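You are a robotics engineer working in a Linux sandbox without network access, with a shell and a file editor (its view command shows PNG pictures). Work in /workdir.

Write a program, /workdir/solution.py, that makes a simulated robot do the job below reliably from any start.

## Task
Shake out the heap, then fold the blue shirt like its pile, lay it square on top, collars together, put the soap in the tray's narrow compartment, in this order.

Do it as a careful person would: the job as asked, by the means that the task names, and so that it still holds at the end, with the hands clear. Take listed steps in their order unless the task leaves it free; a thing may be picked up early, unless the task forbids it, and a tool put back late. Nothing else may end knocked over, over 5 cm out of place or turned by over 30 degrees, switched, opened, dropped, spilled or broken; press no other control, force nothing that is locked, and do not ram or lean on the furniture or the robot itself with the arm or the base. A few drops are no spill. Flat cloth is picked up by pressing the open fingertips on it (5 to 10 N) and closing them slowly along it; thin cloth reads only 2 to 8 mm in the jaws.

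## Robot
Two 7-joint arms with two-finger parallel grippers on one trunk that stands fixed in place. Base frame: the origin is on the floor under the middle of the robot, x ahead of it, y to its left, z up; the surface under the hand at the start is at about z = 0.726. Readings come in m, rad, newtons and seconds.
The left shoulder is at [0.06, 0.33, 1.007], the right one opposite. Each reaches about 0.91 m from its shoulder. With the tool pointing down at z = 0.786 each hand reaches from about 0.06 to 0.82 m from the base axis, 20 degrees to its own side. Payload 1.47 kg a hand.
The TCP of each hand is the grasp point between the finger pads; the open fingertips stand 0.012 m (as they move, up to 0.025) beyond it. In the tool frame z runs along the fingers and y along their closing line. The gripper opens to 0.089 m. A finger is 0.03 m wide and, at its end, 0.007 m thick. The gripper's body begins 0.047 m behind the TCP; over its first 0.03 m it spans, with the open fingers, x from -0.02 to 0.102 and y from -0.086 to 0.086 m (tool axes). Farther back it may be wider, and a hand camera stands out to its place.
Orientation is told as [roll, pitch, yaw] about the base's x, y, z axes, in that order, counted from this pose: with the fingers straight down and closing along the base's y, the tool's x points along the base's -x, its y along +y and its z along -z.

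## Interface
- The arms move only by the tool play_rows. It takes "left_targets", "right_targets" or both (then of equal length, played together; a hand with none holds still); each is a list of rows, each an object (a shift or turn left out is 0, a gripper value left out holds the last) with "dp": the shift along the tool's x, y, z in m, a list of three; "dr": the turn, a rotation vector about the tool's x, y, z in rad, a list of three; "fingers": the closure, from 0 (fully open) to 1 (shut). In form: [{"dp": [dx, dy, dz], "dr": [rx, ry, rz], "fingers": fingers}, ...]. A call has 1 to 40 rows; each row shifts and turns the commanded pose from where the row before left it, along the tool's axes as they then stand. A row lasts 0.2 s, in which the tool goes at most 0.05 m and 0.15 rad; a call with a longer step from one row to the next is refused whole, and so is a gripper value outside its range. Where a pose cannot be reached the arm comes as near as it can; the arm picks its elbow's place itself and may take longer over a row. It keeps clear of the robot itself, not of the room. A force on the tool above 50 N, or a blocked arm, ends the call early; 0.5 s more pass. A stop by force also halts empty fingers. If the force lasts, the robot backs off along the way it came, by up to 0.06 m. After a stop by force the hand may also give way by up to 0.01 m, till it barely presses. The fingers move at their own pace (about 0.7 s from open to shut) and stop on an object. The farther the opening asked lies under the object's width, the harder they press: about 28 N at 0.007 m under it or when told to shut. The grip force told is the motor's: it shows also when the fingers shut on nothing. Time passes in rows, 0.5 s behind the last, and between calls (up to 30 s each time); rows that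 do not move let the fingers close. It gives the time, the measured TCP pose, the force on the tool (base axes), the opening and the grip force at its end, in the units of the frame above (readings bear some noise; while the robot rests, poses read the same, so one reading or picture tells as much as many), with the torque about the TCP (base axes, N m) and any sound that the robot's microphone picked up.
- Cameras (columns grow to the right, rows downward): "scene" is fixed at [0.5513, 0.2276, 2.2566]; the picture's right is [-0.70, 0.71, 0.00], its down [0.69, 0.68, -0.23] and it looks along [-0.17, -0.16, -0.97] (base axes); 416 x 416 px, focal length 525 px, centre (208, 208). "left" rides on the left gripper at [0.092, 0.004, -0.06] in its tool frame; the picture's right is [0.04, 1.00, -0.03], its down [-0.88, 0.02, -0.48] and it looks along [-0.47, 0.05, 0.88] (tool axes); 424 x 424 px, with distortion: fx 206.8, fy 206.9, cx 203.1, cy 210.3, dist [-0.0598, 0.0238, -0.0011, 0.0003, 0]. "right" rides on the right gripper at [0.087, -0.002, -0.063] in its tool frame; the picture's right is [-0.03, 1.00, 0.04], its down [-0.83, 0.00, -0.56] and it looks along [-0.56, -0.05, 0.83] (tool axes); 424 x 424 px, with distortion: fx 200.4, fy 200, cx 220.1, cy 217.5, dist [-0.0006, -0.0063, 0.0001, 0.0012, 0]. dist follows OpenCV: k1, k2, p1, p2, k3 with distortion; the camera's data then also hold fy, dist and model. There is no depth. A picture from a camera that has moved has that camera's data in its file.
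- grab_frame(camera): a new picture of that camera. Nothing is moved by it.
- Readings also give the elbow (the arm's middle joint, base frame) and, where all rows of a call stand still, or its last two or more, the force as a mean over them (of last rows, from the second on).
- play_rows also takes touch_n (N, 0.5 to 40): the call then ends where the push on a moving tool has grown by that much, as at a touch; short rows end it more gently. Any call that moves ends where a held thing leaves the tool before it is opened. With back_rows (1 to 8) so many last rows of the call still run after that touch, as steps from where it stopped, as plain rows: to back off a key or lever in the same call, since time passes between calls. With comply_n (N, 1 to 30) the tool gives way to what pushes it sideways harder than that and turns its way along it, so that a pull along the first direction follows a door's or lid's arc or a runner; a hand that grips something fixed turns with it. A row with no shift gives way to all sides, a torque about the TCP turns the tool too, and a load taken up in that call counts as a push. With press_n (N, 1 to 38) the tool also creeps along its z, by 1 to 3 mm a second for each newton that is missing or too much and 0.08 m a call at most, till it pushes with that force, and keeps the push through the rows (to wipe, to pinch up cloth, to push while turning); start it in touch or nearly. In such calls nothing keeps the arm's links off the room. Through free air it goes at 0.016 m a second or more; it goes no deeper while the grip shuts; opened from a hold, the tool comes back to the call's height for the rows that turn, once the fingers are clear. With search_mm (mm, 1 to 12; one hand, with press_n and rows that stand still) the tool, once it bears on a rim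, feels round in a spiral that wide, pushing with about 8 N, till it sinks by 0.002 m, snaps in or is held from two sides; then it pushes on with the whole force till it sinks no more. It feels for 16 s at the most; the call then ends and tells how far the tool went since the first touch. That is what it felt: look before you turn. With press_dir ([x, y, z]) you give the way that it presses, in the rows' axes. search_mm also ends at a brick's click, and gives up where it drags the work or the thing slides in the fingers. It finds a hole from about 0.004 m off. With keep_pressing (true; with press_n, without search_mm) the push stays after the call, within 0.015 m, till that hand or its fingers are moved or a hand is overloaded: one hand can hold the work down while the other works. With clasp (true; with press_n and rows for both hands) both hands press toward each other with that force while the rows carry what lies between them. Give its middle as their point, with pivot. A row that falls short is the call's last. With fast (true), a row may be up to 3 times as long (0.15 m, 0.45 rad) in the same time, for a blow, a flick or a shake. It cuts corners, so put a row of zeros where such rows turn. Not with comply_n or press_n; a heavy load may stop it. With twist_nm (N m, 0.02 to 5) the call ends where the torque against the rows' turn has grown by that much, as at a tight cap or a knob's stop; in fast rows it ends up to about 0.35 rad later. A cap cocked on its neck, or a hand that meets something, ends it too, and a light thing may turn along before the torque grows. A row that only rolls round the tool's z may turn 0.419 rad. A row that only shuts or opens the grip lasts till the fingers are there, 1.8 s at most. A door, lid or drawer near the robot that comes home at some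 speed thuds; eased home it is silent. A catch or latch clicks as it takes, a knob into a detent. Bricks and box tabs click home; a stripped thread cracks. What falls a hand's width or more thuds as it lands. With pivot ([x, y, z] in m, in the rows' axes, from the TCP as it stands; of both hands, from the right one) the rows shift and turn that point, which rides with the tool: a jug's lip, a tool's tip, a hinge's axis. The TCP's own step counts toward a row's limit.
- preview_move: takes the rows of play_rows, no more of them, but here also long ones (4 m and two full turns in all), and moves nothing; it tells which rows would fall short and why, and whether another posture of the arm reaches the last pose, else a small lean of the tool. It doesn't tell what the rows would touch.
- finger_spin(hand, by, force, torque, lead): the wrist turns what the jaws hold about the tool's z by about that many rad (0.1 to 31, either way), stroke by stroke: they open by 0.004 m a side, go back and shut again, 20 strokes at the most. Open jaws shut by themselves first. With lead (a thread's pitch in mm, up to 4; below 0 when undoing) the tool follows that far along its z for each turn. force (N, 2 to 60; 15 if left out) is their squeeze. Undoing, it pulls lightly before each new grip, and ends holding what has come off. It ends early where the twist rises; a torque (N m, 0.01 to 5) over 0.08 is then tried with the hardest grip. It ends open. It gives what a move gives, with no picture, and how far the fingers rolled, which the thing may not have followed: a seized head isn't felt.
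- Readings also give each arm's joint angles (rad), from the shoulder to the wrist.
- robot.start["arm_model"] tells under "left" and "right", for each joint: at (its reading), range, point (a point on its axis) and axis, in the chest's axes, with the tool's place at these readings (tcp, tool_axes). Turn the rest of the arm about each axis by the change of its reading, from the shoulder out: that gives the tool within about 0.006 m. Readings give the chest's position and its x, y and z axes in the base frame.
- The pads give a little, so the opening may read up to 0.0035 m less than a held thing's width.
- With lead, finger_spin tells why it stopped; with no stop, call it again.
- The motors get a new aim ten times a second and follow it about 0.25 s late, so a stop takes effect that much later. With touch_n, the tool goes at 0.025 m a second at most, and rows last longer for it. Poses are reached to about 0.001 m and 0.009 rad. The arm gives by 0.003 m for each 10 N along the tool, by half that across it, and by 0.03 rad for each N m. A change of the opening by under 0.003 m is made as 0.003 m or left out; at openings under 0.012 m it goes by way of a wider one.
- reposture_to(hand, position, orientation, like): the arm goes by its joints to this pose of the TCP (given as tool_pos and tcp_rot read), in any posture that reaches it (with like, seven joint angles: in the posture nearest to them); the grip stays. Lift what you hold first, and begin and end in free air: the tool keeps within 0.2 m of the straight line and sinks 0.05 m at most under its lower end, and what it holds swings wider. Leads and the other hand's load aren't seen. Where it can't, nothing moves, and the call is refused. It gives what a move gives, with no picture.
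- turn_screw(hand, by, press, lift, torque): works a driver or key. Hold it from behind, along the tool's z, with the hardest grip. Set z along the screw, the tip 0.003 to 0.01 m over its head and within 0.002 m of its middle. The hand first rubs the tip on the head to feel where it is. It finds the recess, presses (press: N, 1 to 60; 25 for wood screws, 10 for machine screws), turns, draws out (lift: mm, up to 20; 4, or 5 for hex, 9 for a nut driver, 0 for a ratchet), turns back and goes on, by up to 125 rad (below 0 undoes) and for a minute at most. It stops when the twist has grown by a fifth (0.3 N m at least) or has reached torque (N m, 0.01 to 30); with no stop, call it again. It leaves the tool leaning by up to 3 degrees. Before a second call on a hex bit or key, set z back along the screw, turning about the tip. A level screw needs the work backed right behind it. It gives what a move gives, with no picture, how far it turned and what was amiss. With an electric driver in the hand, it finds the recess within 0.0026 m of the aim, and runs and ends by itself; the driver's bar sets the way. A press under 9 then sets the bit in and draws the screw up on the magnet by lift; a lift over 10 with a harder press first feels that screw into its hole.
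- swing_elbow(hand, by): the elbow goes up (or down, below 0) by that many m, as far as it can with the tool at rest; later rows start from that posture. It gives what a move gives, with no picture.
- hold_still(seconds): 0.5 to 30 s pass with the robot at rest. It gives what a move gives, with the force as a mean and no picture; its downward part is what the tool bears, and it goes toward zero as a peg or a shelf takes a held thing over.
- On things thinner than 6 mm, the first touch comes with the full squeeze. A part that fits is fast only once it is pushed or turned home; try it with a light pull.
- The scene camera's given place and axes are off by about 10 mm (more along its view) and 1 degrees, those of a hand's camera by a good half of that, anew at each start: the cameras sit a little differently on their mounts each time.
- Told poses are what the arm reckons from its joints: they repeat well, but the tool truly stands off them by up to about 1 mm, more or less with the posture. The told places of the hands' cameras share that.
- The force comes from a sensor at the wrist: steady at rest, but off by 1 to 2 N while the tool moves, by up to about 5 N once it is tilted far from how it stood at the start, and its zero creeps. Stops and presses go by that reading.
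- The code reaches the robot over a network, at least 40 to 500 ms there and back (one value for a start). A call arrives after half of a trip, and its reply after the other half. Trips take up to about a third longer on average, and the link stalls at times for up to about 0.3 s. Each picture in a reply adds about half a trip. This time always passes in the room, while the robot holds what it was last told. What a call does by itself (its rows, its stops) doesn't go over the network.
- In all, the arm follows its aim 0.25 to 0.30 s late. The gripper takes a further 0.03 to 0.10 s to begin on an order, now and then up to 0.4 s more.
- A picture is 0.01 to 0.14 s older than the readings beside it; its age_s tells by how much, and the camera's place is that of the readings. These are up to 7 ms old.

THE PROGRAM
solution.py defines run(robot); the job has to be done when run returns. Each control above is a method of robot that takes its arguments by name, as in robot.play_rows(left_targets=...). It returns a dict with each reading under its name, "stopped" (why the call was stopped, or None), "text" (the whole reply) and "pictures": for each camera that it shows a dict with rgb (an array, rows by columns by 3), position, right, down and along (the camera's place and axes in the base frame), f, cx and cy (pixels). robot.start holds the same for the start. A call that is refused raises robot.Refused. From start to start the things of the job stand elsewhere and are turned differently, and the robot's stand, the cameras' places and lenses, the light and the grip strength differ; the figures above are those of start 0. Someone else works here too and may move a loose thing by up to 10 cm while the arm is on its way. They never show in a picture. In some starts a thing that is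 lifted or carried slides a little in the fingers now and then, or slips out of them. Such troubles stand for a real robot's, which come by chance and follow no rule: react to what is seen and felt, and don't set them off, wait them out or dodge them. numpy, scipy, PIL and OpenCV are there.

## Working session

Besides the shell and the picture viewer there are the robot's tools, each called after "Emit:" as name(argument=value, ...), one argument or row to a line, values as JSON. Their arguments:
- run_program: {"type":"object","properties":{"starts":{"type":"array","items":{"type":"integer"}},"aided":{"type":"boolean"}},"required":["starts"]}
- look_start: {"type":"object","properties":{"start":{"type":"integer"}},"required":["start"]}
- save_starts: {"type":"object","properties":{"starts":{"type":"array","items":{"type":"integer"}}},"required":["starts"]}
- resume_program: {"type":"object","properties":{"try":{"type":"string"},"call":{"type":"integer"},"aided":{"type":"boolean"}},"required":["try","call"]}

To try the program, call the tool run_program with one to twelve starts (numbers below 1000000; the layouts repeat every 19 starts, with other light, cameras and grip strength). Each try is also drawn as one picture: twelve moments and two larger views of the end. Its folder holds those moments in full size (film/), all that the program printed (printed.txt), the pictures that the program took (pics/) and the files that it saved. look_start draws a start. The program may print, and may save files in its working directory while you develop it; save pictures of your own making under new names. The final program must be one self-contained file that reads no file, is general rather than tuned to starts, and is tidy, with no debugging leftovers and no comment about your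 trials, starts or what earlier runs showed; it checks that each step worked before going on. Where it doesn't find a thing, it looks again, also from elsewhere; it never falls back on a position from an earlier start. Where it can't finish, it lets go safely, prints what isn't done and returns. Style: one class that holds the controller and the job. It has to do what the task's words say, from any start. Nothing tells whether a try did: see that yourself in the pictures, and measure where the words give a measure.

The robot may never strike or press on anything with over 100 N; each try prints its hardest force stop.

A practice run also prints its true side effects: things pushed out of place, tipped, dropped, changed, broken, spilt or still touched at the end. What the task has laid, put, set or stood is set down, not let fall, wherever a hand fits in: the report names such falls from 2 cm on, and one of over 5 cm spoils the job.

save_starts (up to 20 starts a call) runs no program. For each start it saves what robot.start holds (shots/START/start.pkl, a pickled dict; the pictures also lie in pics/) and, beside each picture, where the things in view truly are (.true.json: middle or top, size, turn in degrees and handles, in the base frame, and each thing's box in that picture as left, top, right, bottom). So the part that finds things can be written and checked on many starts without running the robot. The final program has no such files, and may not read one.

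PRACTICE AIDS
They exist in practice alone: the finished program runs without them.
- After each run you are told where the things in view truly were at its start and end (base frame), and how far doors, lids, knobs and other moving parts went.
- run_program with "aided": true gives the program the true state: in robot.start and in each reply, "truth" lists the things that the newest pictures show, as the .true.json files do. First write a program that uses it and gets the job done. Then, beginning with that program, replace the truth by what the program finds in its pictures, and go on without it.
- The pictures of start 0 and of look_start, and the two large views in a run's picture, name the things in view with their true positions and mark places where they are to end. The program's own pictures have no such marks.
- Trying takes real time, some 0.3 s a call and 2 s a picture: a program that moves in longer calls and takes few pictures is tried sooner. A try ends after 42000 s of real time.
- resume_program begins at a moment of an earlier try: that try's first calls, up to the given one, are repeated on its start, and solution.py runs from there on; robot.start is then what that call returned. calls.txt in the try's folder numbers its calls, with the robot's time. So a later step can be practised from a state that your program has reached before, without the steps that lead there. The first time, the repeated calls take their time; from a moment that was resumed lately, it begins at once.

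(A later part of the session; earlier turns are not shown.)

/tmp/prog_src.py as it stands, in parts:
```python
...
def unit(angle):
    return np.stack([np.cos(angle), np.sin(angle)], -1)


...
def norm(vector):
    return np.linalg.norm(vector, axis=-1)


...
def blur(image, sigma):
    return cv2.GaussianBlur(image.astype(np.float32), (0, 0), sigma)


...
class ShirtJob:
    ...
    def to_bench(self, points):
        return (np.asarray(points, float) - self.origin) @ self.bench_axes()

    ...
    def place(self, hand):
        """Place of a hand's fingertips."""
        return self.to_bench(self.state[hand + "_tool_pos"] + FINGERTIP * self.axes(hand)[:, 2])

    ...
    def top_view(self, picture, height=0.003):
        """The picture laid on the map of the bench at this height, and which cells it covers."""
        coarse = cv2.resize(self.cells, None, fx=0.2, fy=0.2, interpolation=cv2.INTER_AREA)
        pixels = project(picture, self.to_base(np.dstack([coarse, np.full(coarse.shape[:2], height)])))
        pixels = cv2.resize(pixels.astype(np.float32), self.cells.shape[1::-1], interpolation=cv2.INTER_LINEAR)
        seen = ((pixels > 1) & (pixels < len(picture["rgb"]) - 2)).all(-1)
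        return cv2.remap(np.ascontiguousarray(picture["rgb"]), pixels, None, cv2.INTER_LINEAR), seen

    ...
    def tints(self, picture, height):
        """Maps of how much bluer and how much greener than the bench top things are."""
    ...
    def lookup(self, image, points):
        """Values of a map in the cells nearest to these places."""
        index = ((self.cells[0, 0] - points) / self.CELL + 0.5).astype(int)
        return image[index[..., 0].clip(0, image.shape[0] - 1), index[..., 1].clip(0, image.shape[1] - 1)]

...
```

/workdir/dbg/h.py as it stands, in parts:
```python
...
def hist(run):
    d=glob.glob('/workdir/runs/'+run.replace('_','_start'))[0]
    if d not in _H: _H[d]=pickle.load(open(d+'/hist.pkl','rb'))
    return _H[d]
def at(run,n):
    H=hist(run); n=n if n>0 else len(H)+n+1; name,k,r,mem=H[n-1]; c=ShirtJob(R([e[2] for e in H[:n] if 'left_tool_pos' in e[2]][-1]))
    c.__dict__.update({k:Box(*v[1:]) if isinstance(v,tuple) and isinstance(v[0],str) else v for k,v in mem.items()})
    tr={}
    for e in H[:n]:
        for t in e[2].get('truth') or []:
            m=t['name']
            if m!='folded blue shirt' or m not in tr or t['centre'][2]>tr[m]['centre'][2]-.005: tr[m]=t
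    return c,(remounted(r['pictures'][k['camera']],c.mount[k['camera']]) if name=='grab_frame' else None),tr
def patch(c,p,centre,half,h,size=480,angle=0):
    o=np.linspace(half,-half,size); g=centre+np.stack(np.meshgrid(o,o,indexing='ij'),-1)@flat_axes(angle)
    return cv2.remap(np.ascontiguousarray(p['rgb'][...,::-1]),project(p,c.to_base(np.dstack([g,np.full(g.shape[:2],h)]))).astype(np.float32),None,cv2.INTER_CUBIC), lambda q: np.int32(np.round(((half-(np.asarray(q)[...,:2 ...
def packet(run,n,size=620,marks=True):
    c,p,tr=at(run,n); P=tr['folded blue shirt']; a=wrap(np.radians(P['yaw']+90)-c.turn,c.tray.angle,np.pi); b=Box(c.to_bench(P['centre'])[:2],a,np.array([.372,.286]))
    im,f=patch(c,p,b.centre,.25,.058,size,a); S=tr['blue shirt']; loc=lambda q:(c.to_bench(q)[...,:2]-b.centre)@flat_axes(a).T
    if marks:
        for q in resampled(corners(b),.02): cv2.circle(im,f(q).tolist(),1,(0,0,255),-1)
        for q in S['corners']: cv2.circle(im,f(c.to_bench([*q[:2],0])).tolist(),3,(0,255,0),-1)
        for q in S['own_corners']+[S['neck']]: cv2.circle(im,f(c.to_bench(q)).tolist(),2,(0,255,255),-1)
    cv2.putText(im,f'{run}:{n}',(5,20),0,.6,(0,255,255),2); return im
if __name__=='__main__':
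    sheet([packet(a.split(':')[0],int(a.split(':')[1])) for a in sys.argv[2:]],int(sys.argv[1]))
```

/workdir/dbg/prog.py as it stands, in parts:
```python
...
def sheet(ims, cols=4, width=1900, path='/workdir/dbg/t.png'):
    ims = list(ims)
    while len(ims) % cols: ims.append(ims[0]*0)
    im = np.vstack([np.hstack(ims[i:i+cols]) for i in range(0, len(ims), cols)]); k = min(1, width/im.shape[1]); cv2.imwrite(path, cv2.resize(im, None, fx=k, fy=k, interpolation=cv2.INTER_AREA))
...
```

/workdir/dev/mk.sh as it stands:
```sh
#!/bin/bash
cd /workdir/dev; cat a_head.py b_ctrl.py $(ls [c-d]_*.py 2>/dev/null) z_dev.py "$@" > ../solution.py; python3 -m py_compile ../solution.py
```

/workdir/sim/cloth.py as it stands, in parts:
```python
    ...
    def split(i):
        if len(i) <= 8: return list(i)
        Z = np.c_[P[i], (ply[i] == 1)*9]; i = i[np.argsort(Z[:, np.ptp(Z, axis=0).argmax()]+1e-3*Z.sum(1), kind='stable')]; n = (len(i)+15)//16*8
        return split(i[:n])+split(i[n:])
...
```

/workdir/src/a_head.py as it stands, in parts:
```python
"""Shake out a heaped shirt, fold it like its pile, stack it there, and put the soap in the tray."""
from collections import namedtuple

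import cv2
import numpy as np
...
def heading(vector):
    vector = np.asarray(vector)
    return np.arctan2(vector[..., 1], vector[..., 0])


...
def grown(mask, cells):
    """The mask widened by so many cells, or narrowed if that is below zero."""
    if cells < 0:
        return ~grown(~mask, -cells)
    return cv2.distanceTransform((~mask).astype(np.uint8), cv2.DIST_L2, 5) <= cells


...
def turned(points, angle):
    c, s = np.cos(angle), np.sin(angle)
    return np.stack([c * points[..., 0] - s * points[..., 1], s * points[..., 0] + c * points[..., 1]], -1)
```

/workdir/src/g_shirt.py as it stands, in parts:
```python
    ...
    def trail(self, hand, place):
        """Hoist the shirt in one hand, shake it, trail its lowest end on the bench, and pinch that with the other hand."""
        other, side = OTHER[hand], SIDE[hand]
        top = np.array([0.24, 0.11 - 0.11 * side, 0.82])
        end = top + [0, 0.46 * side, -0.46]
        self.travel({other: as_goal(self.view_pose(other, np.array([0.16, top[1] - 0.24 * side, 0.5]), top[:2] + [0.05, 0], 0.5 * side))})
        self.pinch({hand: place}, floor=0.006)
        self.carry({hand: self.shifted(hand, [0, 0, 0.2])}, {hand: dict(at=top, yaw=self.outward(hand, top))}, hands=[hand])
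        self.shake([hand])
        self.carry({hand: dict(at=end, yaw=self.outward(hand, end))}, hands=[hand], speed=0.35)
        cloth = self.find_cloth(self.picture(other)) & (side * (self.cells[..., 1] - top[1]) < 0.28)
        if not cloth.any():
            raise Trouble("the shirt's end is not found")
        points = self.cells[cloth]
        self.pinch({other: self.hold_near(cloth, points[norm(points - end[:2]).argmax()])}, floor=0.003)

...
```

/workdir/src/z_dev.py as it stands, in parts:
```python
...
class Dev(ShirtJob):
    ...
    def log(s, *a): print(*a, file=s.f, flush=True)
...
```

View /workdir/dbg/t.png

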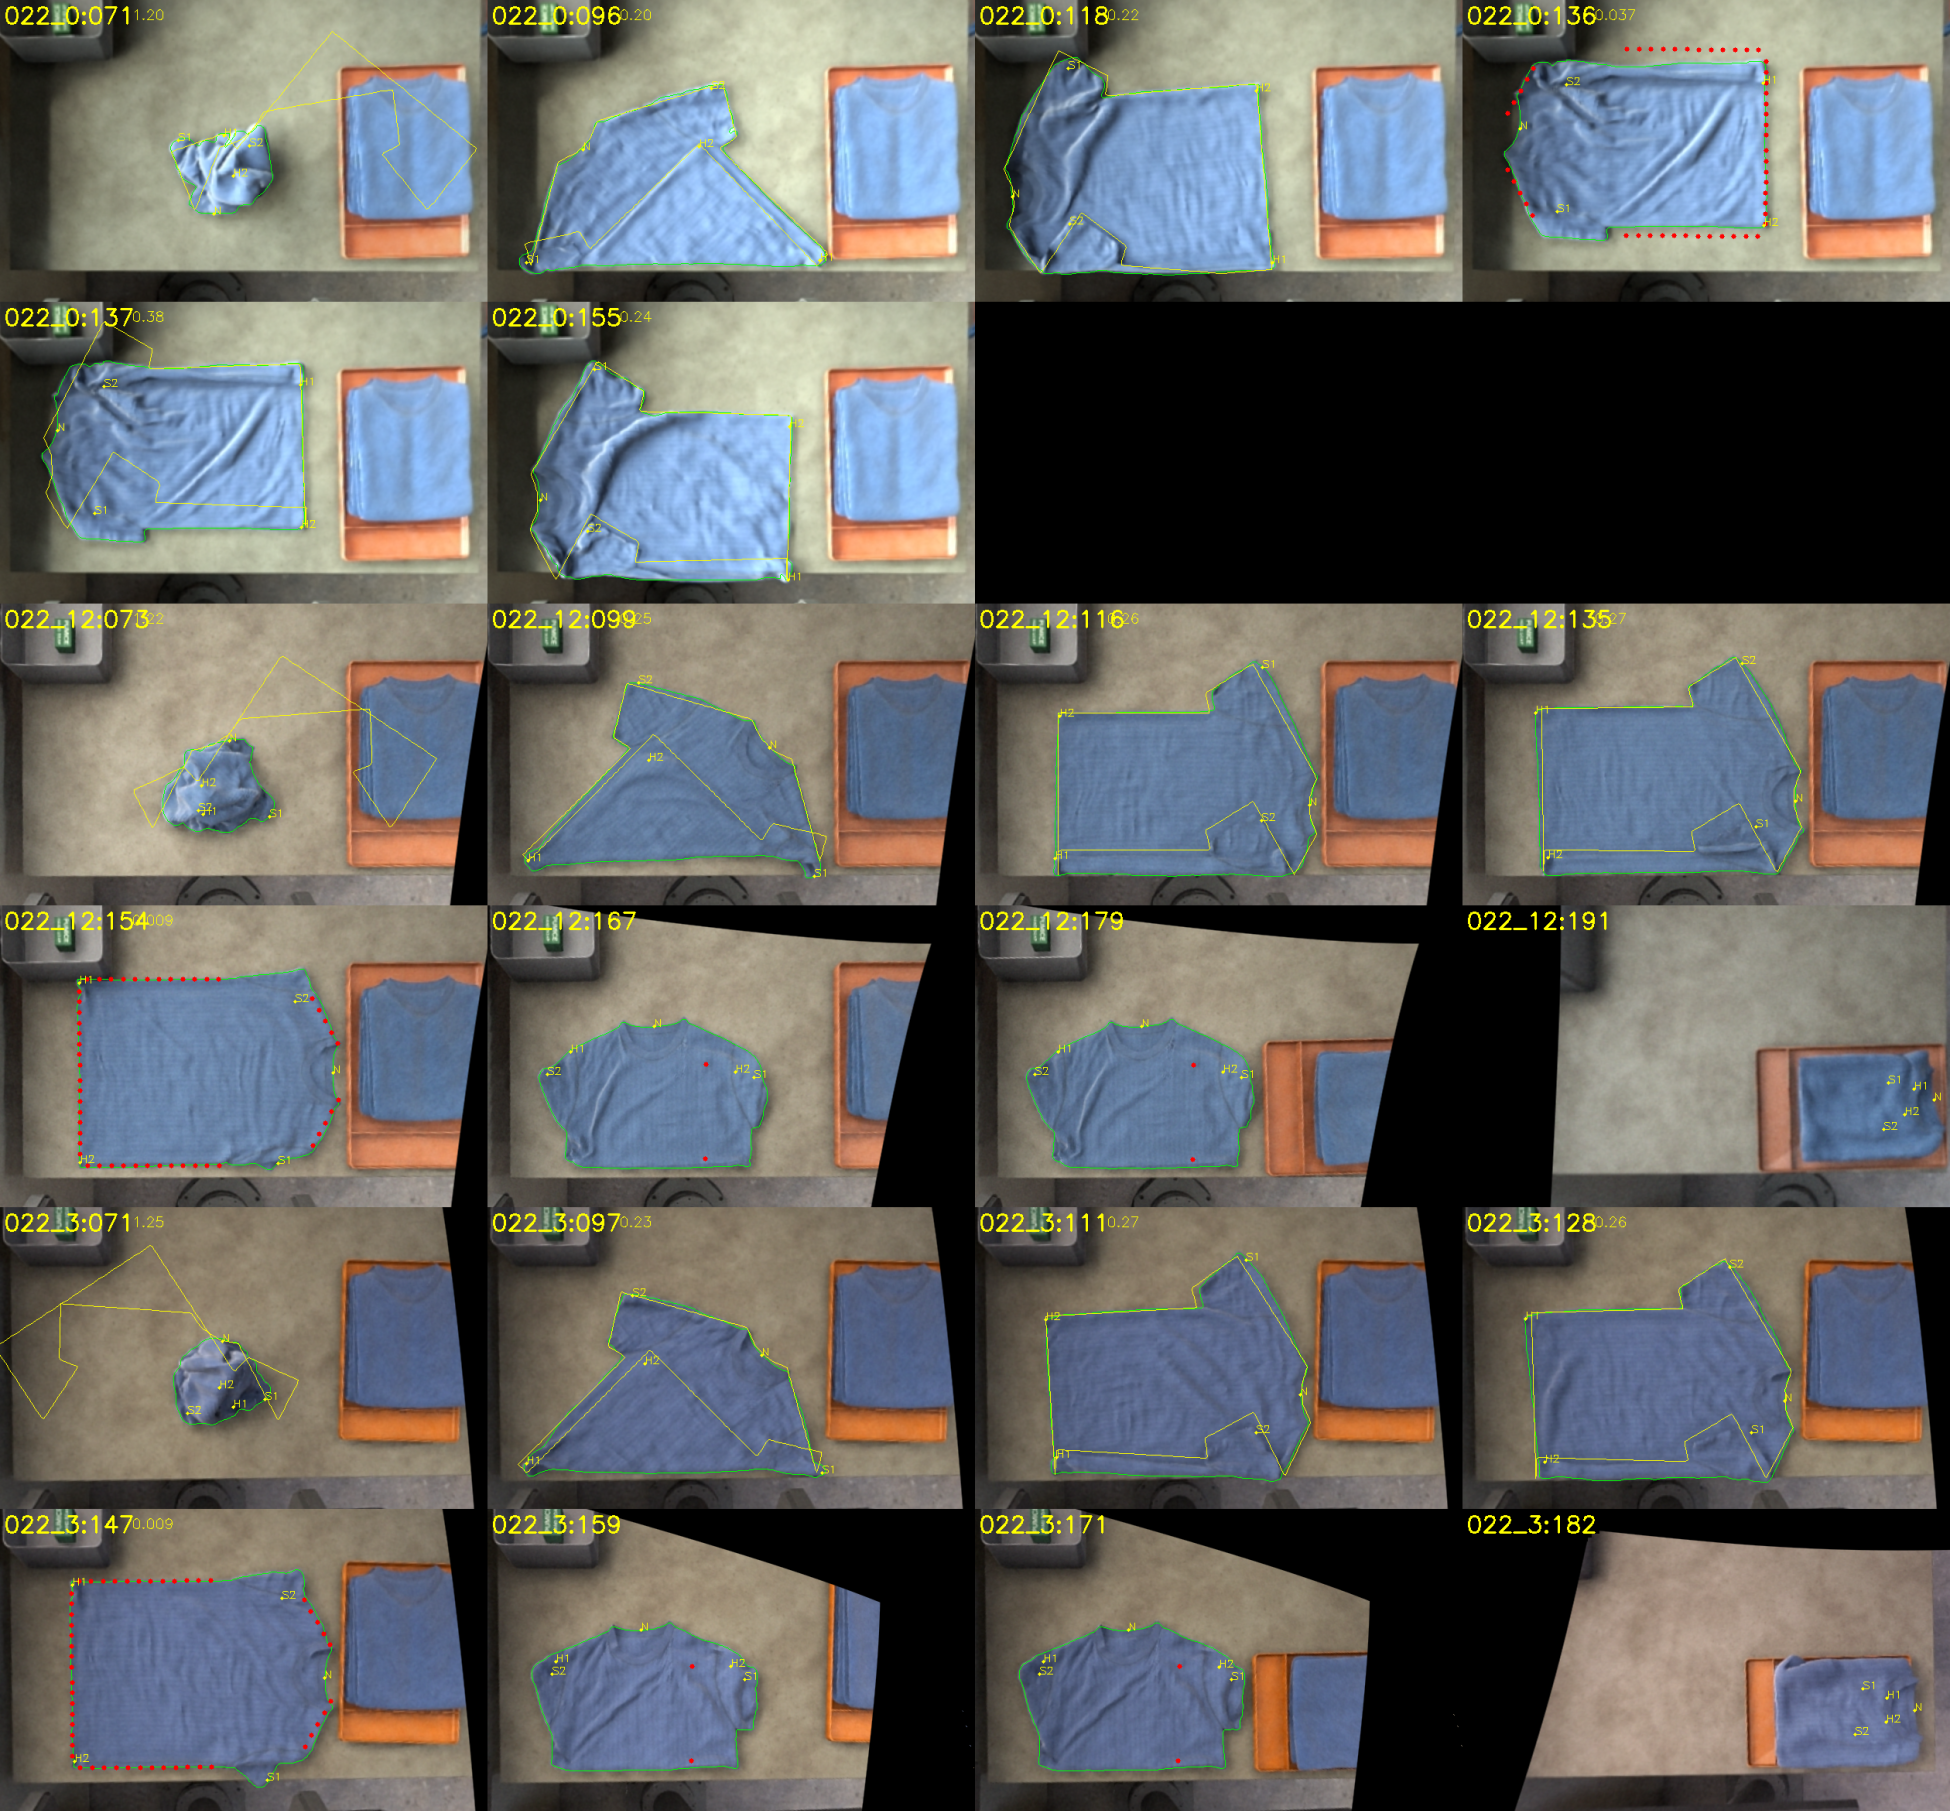

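```bash
cd /workdir/dbg; cat prog.py; cat > face.py <<'E'
from h import *
import re
def cases(pat='022_*'):
    out=[]
    for d in sorted(glob.glob('/workdir/runs/'+pat.replace('_','_start'))):
        run=d.split('/')[-1].replace('_start','_'); L=open(d+'/log.txt').read().split('\n'); pose=None
        for l in L:
            if l.startswith('FIT'): pose=np.array(re.search(r'\[(.*?)\]',l)[1].split(),float)
            m=re.match(r'\[(\d+)\] pic (left|right) \w+/front_shows',l)
            if m:
                c,p,tr=at(run,int(m[1])); sh=tr['blue shirt']; K=c.to_bench(sh['own_corners']+[sh['neck']])[:,:2]; a,b=K[4]-K[:2].mean(0),K[1]-K[0]
                out.append((run,int(m[1]),c,p,pose,a[0]*b[1]-a[1]*b[0]<0))
    return out
if __name__=='__main__':
    ims=[]
    for run,n,c,p,pose,face in cases():
        im,f=patch(c,p,pose[:2]+.6*unit(pose[2]),.15,.004,480,pose[2])
        g=np.log(im.astype(np.float32).sum(-1)+10); e=np.clip(128+1500*(blur(g,2)-blur(g,12)),0,255).astype(np.uint8)
        cv2.putText(im,f'{run}:{n} {face}',(5,20),0,.6,(0,255,255),2); ims+=[im,np.dstack([e]*3)]
    sheet(ims,4)
E
python3 face.py
```

```text
import os; os.environ.setdefault('OPENBLAS_NUM_THREADS', '1')
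import glob,sys,time
sys.path.insert(0,'/workdir/dbg')
from survey import load,frame
import pickle
_s=''.join(open(f).read() for f in sorted(glob.glob('/workdir/src/[a-x]_*.py'))); open('/tmp/prog_src.py','w').write(_s)
exec(compile(_s,'/tmp/prog_src.py','exec'))
np.set_printoptions(precision=3,suppress=True,linewidth=200)
class R:
    def __init__(s,st): s.start=st
def sheet(ims, cols=4, width=1900, path='/workdir/dbg/t.png'):
    ims = list(ims)
    while len(ims) % cols: ims.append(ims[0]*0)
    im = np.vstack([np.hstack(ims[i:i+cols]) for i in range(0, len(ims), cols)]); k = min(1, width/im.shape[1]); cv2.imwrite(path, cv2.resize(im, None, fx=k, fy=k, interpolation=cv2.INTER_AREA))
def px(p): return np.round((np.array([.8,.7])-np.asarray(p)[...,:2])[...,::-1]/.002).astype(np.int32)
def ready(i,true_frame=True):
    st,pics,truth=load(i); c=ShirtJob(R(st)); c.mount,c.origin[2]=pickle.load(open('/workdir/dbg/cal.pkl','rb'))[i]
    if true_frame: o,c.turn,_,_=frame(truth); c.origin[:2]=o[:2]
    return c,[(n,remounted(p,c.mount[n])) for n,p in pics+[('scene',st['pictures']['scene'])]],truthTraceback (most recent call last):
  File "/workdir/dbg/face.py", line 20, in <module>
    sheet(ims,4)
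    ~~~~~^^^^^^^
  File "/workdir/dbg/prog.py", line 14, in sheet
    im = np.vstack([np.hstack(ims[i:i+cols]) for i in range(0, len(ims), cols)]); k = min(1, width/im.shape[1]); cv2.imwrite(path, cv2.resize(im, None, fx=k, fy=k, interpolation=cv2.INTER_AREA))
    return _nx.concatenate(arrs, 0, dtype=dtype, casting=casting)
           ~~~~~~~~~~~~~~~^^^^^^^^^^^^^^^^^^^^^^^^^^^^^^^^^^^^^^^
ValueError: need at least one array to concatenate
```

View /workdir/dbg/t.png

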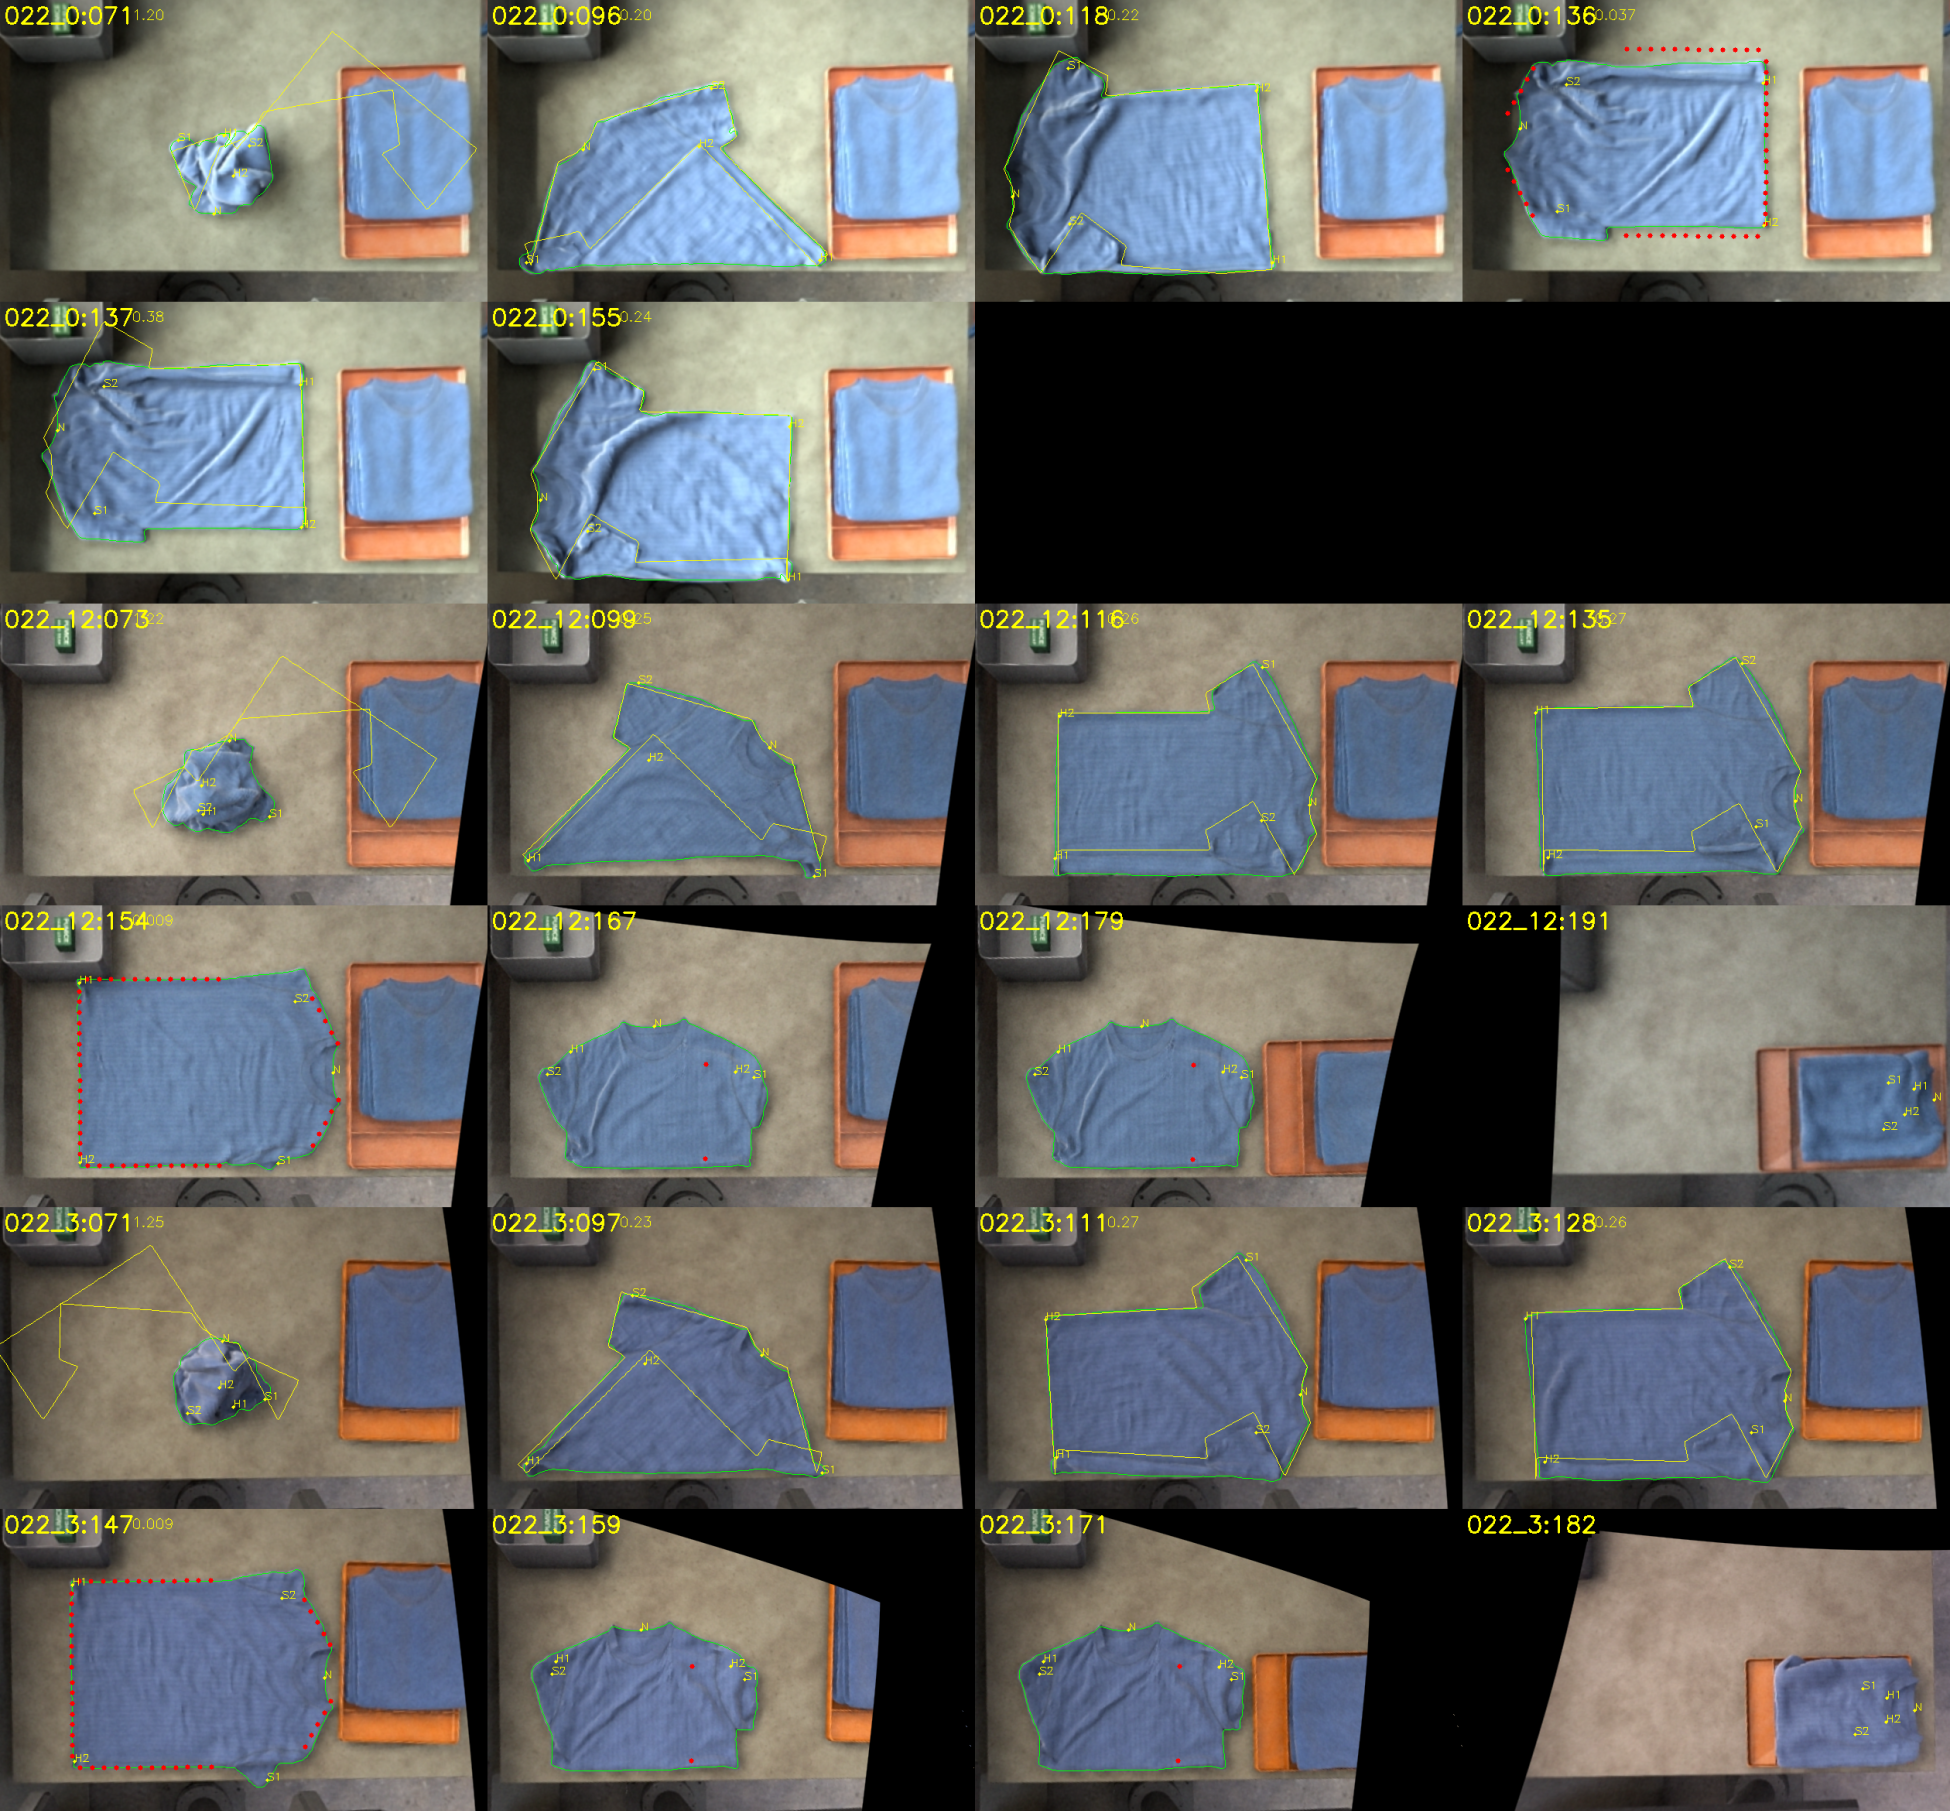

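```bash
cd /workdir/dbg; grep -h front_shows ../runs/022*/log.txt | cut -c1-70; sed -i 's#\\w+/front_shows#front_shows#' face.py; rm t.png; python3 face.py; ls -la t.png
```

```text
[120] pic left front_shows/look_at [2, -13, 1] [47, -9, 0] [52, 40, 0]
[121] pic scene spread_shirt/front_shows [2, -13, 1] [47, -9, 0] [52, 
[139] pic left front_shows/look_at [49, -14, 2] [12, -14, 1] [15, 40, 
[140] pic scene spread_shirt/front_shows [49, -14, 2] [12, -14, 1] [15
[118] pic right front_shows/look_at [4, 43, 1] [41, 42, 0] [54, -10, 0
[119] pic scene spread_shirt/front_shows [4, 43, 1] [41, 42, 0] [54, -
[137] pic right front_shows/look_at [42, 45, 0] [4, 42, 1] [12, -12, 1
[138] pic scene spread_shirt/front_shows [42, 45, 0] [4, 42, 1] [12, -
[113] pic right front_shows/look_at [5, 43, 2] [41, 46, 1] [56, -6, 0]
[114] pic scene spread_shirt/front_shows [5, 43, 2] [41, 46, 1] [56, -
[130] pic right front_shows/look_at [41, 48, 0] [4, 43, 1] [12, -11, 1
[131] pic scene spread_shirt/front_shows [41, 48, 0] [4, 43, 1] [12, -
-rw-r--r-- 1 agent agent 3621718 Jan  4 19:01 t.png
```

View /workdir/dbg/t.png

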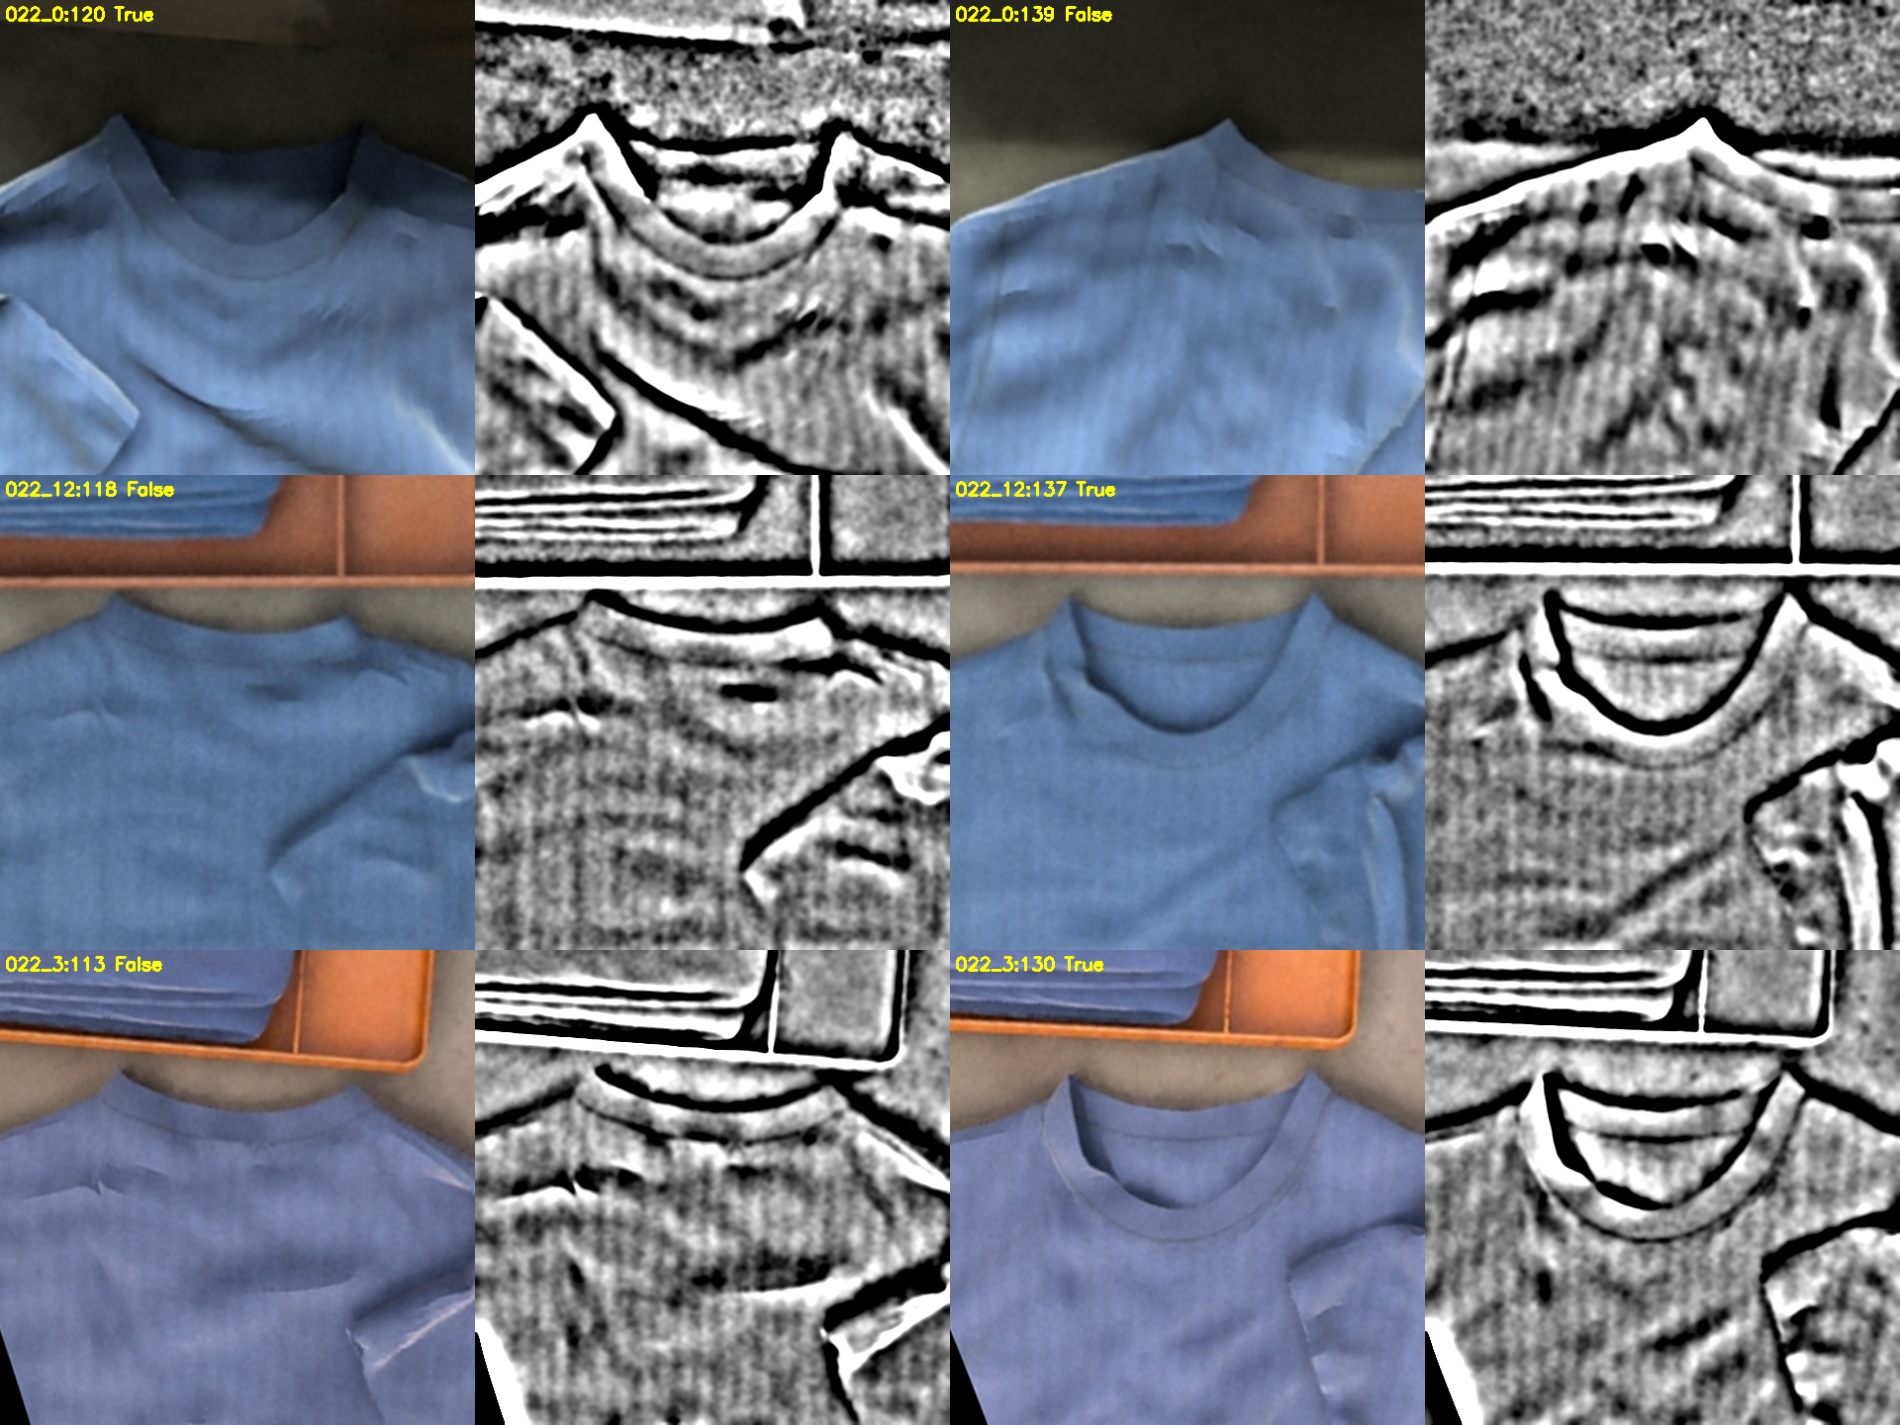

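```bash
cd /workdir; grep -h "pic left" runs/022*/log.txt | grep -v "survey\|basket\|soap" | awk '{print $1,$4,$NF}' | tr '\n' ';'; echo; cat runs/022_start12/printed.txt | head -30; cd dbg; python3 - <<'E'
from h import *
for r in ('022_12','022_3'):
    c,p,tr=at(r,-1); print(tr['blue shirt']); print(tr['folded blue shirt'])
print([k for k in tr])
E
```

```text
[71] experiment/spread_shirt 0.12;[96] experiment/spread_shirt 0.64;[118] experiment/spread_shirt 0.87;[120] front_shows/look_at 0.87;[136] experiment/spread_shirt 0.76;[137] experiment/spread_shirt 0.76;[139] front_shows/look_at 0.76;[155] experiment/spread_shirt 0.82;[73] experiment/spread_shirt 0.15;[83] spread_shirt/trail 0.18;[99] experiment/spread_shirt 0.64;[116] experiment/spread_shirt 0.83;[135] experiment/spread_shirt 0.85;[154] experiment/spread_shirt 0.87;[167] side_fold_line/look_at 0.52;[179] side_fold_line/look_at 0.52;[71] experiment/spread_shirt 0.12;[81] spread_shirt/trail 0.21;[97] experiment/spread_shirt 0.64;[111] experiment/spread_shirt 0.82;[128] experiment/spread_shirt 0.85;[147] experiment/spread_shirt 0.89;[159] side_fold_line/look_at 0.5;[171] side_fold_line/look_at 0.5;
{'name': 'blue shirt', 'centre': [0.492, -0.407, 0.785], 'corners': [[0.376, -0.24, 0.801], [0.376, -0.59, 0.781], [0.618, -0.573, 0.803], [0.622, -0.25, 0.793]], 'top_z': 0.816, 'own_corners': [[0.532, -0.536, 0.777], [0.466, -0.509, 0.788], [0.552, -0.473, 0.785], [0.432, -0.452, 0.772]], 'lies_open': 0.27, 'neck': [0.5, -0.587, 0.773]}
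{'name': 'folded blue shirt', 'centre': [0.491, -0.413, 0.762], 'size': [0.286, 0.372, 0.02], 'yaw': 179.0, 'tilt': 0, 'foot_top_z': [0.752, 0.772]}
{'name': 'blue shirt', 'centre': [0.432, -0.416, 0.797], 'corners': [[0.312, -0.253, 0.814], [0.303, -0.603, 0.794], [0.566, -0.594, 0.788], [0.556, -0.268, 0.813]], 'top_z': 0.841, 'own_corners': [[0.466, -0.538, 0.786], [0.404, -0.535, 0.793], [0.491, -0.478, 0.793], [0.374, -0.453, 0.784]], 'lies_open': 0.29, 'neck': [0.431, -0.609, 0.785]}
{'name': 'folded blue shirt', 'centre': [0.433, -0.422, 0.773], 'size': [0.286, 0.372, 0.02], 'yaw': -180.0, 'tilt': 0, 'foot_top_z': [0.763, 0.783]}
['blue shirt', 'soap', "tray's narrow compartment", 'folded blue shirt', 'orange van tray', 'washing basket']
```

```bash
cd /workdir; ./ed <<'E'
put('''
    def neckline(self, picture, collar, angle, height=0.005):
        """How plainly (0 to 1) the deep neckline of the front, dark inside and bright on its band, shows near a place."""
        view, _ = self.top_view(picture, height)
        cloth = grown(self.tints(picture, height)[0] > 0.25, -3)
        slopes = [slope * cloth for slope in np.gradient(-blur(np.log(view.sum(-1) + 10.0), 1.0))]
        t = np.linspace(-0.85, 0.85, 25)
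        shifts = np.stack(np.meshgrid(*[np.arange(-0.03, 0.031, 0.002)] * 2), -1).reshape(-1, 1, 2)
        best = 0.0
        for depth, width, skew in product((0.065, 0.075, 0.085), (0.064, 0.07, 0.076), np.linspace(-0.2, 0.2, 5)):
            arc = collar + turned(np.stack([depth * (np.abs(t) ** 2.2 - 1), width * t], -1), angle + skew)
            out = unit(heading(np.gradient(arc, axis=0)) + np.pi / 2)
            step = sum(self.lookup(slope, arc + shifts) * out[:, axis] for axis, slope in enumerate(slopes))
            best = max(best, np.tanh(step / 0.015).mean(1).max())
        return best
''','find_cloth')
sub('a_head.py','from collections import namedtuple\n','from collections import namedtuple\nfrom itertools import product\n')
E
cd dbg; python3 - <<'E'
from face import *
for run,n,c,p,pose,face in cases():
    t=time.time(); s=c.neckline(p,pose[:2]+.668*unit(pose[2]),pose[2]); t=time.time()-t
    c2,p2,_=at(run,n-2)
    print(run,n,face,'%.2f'%s,'far %.2f'%c2.neckline(p2,pose[:2]+.668*unit(pose[2]),pose[2]),'elsewhere',['%.2f'%c.neckline(p,pose[:2]+turned(np.array(q),pose[2]),pose[2]) for q in ([.52,0],[.5,.08],[.5,-.08],[.42,0],[.56,.14],[.56,-.14])],'%.2fs'%t)
E
```

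```text
022_0 120 True 1.00 far 0.98 elsewhere ['0.64', '0.77', '0.69', '0.42', '0.58', '0.80'] 0.10s
022_0 139 False 0.62 far 0.67 elsewhere ['0.71', '0.71', '0.61', '0.66', '0.85', '0.78'] 0.08s
022_12 118 False 0.82 far 0.82 elsewhere ['0.68', '0.46', '0.92', '0.46', '0.74', '0.51'] 0.10s
022_12 137 True 1.00 far 0.98 elsewhere ['0.55', '0.75', '0.53', '0.68', '0.50', '0.60'] 0.10s
022_3 113 False 0.69 far 0.65 elsewhere ['0.62', '0.54', '0.66', '0.74', '0.41', '0.74'] 0.09s
022_3 130 True 0.98 far 0.68 elsewhere ['0.75', '0.53', '0.67', '0.60', '0.43', '0.78'] 0.09s
```

```bash
cd /workdir/dbg; cat > face2.py <<'E'
from face import *
def nl(self, picture, collar, angle, height=0.005, k=0.015, hp=4):
        view, _ = self.top_view(picture, height)
        cloth = grown(self.tints(picture, height)[0] > 0.25, -3)
        grey=np.log(view.sum(-1) + 10.0)
        sl = np.stack(np.gradient(-blur(grey, 0.8)),-1)*cloth[...,None]
        if hp: sl-=blur(sl,hp)
        sl/= np.hypot(norm(sl),k)[...,None]
        t = np.linspace(-0.85, 0.85, 30)
        shifts = np.stack(np.meshgrid(*[np.arange(-0.03, 0.031, 0.002)] * 2), -1).reshape(-1, 1, 2)
        best = np.zeros(3)
        for depth, width, skew in product((0.065, 0.075, 0.085), (0.064, 0.07, 0.076), np.linspace(-0.2, 0.2, 5)):
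            arc = collar + turned(np.stack([depth * (np.abs(t) ** 2.2 - 1), width * t], -1), angle + skew)
            out = unit(heading(np.gradient(arc, axis=0)) + np.pi / 2)
            s=(self.lookup(sl,arc+shifts)*out).sum(-1)
            best = np.maximum(best,[s.mean(1).max(),(s**3).mean(1).max(),(s**3).reshape(-1,3,10).mean(2).min(1).max()])
        return best
for k,hp in ((.015,0),(.015,4),(.03,4),(.03,2.5)):
  print(k,hp)
  for run,n,c,p,pose,face in cases():
    c2,p2,_=at(run,n-2)
    print(run,n,face,nl(c,p,pose[:2]+.668*unit(pose[2]),pose[2],k=k,hp=hp),'far',nl(c2,p2,pose[:2]+.668*unit(pose[2]),pose[2],k=k,hp=hp),'elsewhere',np.max([nl(c,p,pose[:2]+turned(np.array(q),pose[2]),pose[2],k=k,hp=hp) for q in ([.52,0],[.5,.08],[.5,-.08],[.42,0],[.56,.14],[.56,-.14])],0))
E
python3 face2.py
```

```text
0.015 0
022_0 120 True [0.953 0.874 0.845] far [0.902 0.784 0.701] elsewhere [0.663 0.513 0.463]
022_0 139 False [0.555 0.372 0.227] far [0.537 0.364 0.27 ] elsewhere [0.764 0.539 0.42 ]
022_12 118 False [0.721 0.521 0.468] far [0.701 0.472 0.386] elsewhere [0.787 0.614 0.555]
022_12 137 True [0.985 0.955 0.933] far [0.932 0.815 0.759] elsewhere [0.693 0.488 0.278]
022_3 113 False [0.604 0.414 0.314] far [0.568 0.379 0.322] elsewhere [0.617 0.452 0.226]
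022_3 130 True [0.917 0.812 0.777] far [0.614 0.447 0.275] elsewhere [0.68  0.432 0.354]
0.015 4
022_0 120 True [0.926 0.812 0.776] far [0.751 0.632 0.528] elsewhere [0.555 0.402 0.286]
022_0 139 False [0.42  0.238 0.136] far [0.387 0.277 0.148] elsewhere [0.536 0.352 0.212]
022_12 118 False [0.5   0.333 0.206] far [0.498 0.307 0.204] elsewhere [0.728 0.553 0.456]
022_12 137 True [0.983 0.95  0.924] far [0.905 0.752 0.707] elsewhere [0.59  0.346 0.19 ]
022_3 113 False [0.404 0.262 0.169] far [0.379 0.227 0.141] elsewhere [0.503 0.377 0.178]
022_3 130 True [0.91  0.792 0.765] far [0.468 0.382 0.193] elsewhere [0.498 0.332 0.246]
0.03 4
022_0 120 True [0.848 0.649 0.626] far [0.666 0.454 0.387] elsewhere [0.434 0.328 0.14 ]
022_0 139 False [0.301 0.13  0.064] far [0.289 0.184 0.063] elsewhere [0.423 0.207 0.14 ]
022_12 118 False [0.398 0.219 0.153] far [0.369 0.17  0.092] elsewhere [0.593 0.338 0.285]
022_12 137 True [0.959 0.884 0.789] far [0.773 0.498 0.411] elsewhere [0.419 0.145 0.093]
022_3 113 False [0.309 0.173 0.109] far [0.271 0.105 0.065] elsewhere [0.444 0.304 0.095]
022_3 130 True [0.843 0.688 0.585] far [0.399 0.313 0.075] elsewhere [0.381 0.175 0.116]
0.03 2.5
022_0 120 True [0.796 0.578 0.521] far [0.611 0.364 0.311] elsewhere [0.412 0.294 0.094]
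022_0 139 False [0.235 0.089 0.037] far [0.232 0.115 0.028] elsewhere [0.375 0.18  0.091]
022_12 118 False [0.294 0.17  0.09 ] far [0.288 0.116 0.048] elsewhere [0.504 0.22  0.147]
022_12 137 True [0.942 0.842 0.721] far [0.693 0.379 0.305] elsewhere [0.293 0.126 0.064]
022_3 113 False [0.28  0.14  0.073] far [0.208 0.057 0.04 ] elsewhere [0.375 0.23  0.074]
022_3 130 True [0.805 0.654 0.547] far [0.37  0.267 0.053] elsewhere [0.308 0.147 0.071]
```

```bash
cd /workdir; ./ed <<'E'
put('''
    def neckline(self, picture, collar, angle, height=0.005):
        """How plainly (0 to 1) the deep neckline of the front, dark inside and bright on its band, shows near a place."""
        view, _ = self.top_view(picture, height)
        cloth = grown(self.tints(picture, height)[0] > 0.25, -3)
        slope = np.stack(np.gradient(-blur(np.log(view.sum(-1) + 10.0), 0.8)), -1) * cloth[..., None]
        slope -= blur(slope, 3.5)
        slope /= np.hypot(norm(slope), 0.015)[..., None]
        t = np.linspace(-0.85, 0.85, 30)
        shifts = np.stack(np.meshgrid(*[np.arange(-0.03, 0.031, 0.002)] * 2), -1).reshape(-1, 1, 2)
        best = 0.0
        for depth, width, skew in product((0.065, 0.075, 0.085), (0.064, 0.07, 0.076), np.linspace(-0.2, 0.2, 5)):
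            arc = collar + turned(np.stack([depth * (np.abs(t) ** 2.2 - 1), width * t], -1), angle + skew)
            out = unit(heading(np.gradient(arc, axis=0)) + np.pi / 2)
            best = max(best, ((self.lookup(slope, arc + shifts) * out).sum(-1) ** 3).mean(1).max())
        return best
''')
E
cd dbg; python3 - <<'E'
from h import *
ims=[packet(r,-1,700) for r in ('022_12','022_3')]
for r in ('022_start12','022_start3'):
    f=sorted(glob.glob('../runs/'+r+'/film/*')); print([x.split('/')[-1] for x in f]); a=cv2.imread(f[-1]); print(a.shape); ims.append(cv2.resize(a,(700,700)))
sheet(ims,2)
E
```

```text
['00_0s.png', '01_22s.png', '02_44s.png', '03_67s.png', '04_99s.png', '05_126s.png', '06_156s.png', '07_186s.png', '08_217s.png', '09_253s.png', '10_313s.png', '11_376s.png']
(400, 640, 3)
['00_0s.png', '01_22s.png', '02_43s.png', '03_68s.png', '04_92s.png', '05_116s.png', '06_138s.png', '07_173s.png', '08_210s.png', '09_244s.png', '10_283s.png', '11_346s.png']
(400, 640, 3)
```

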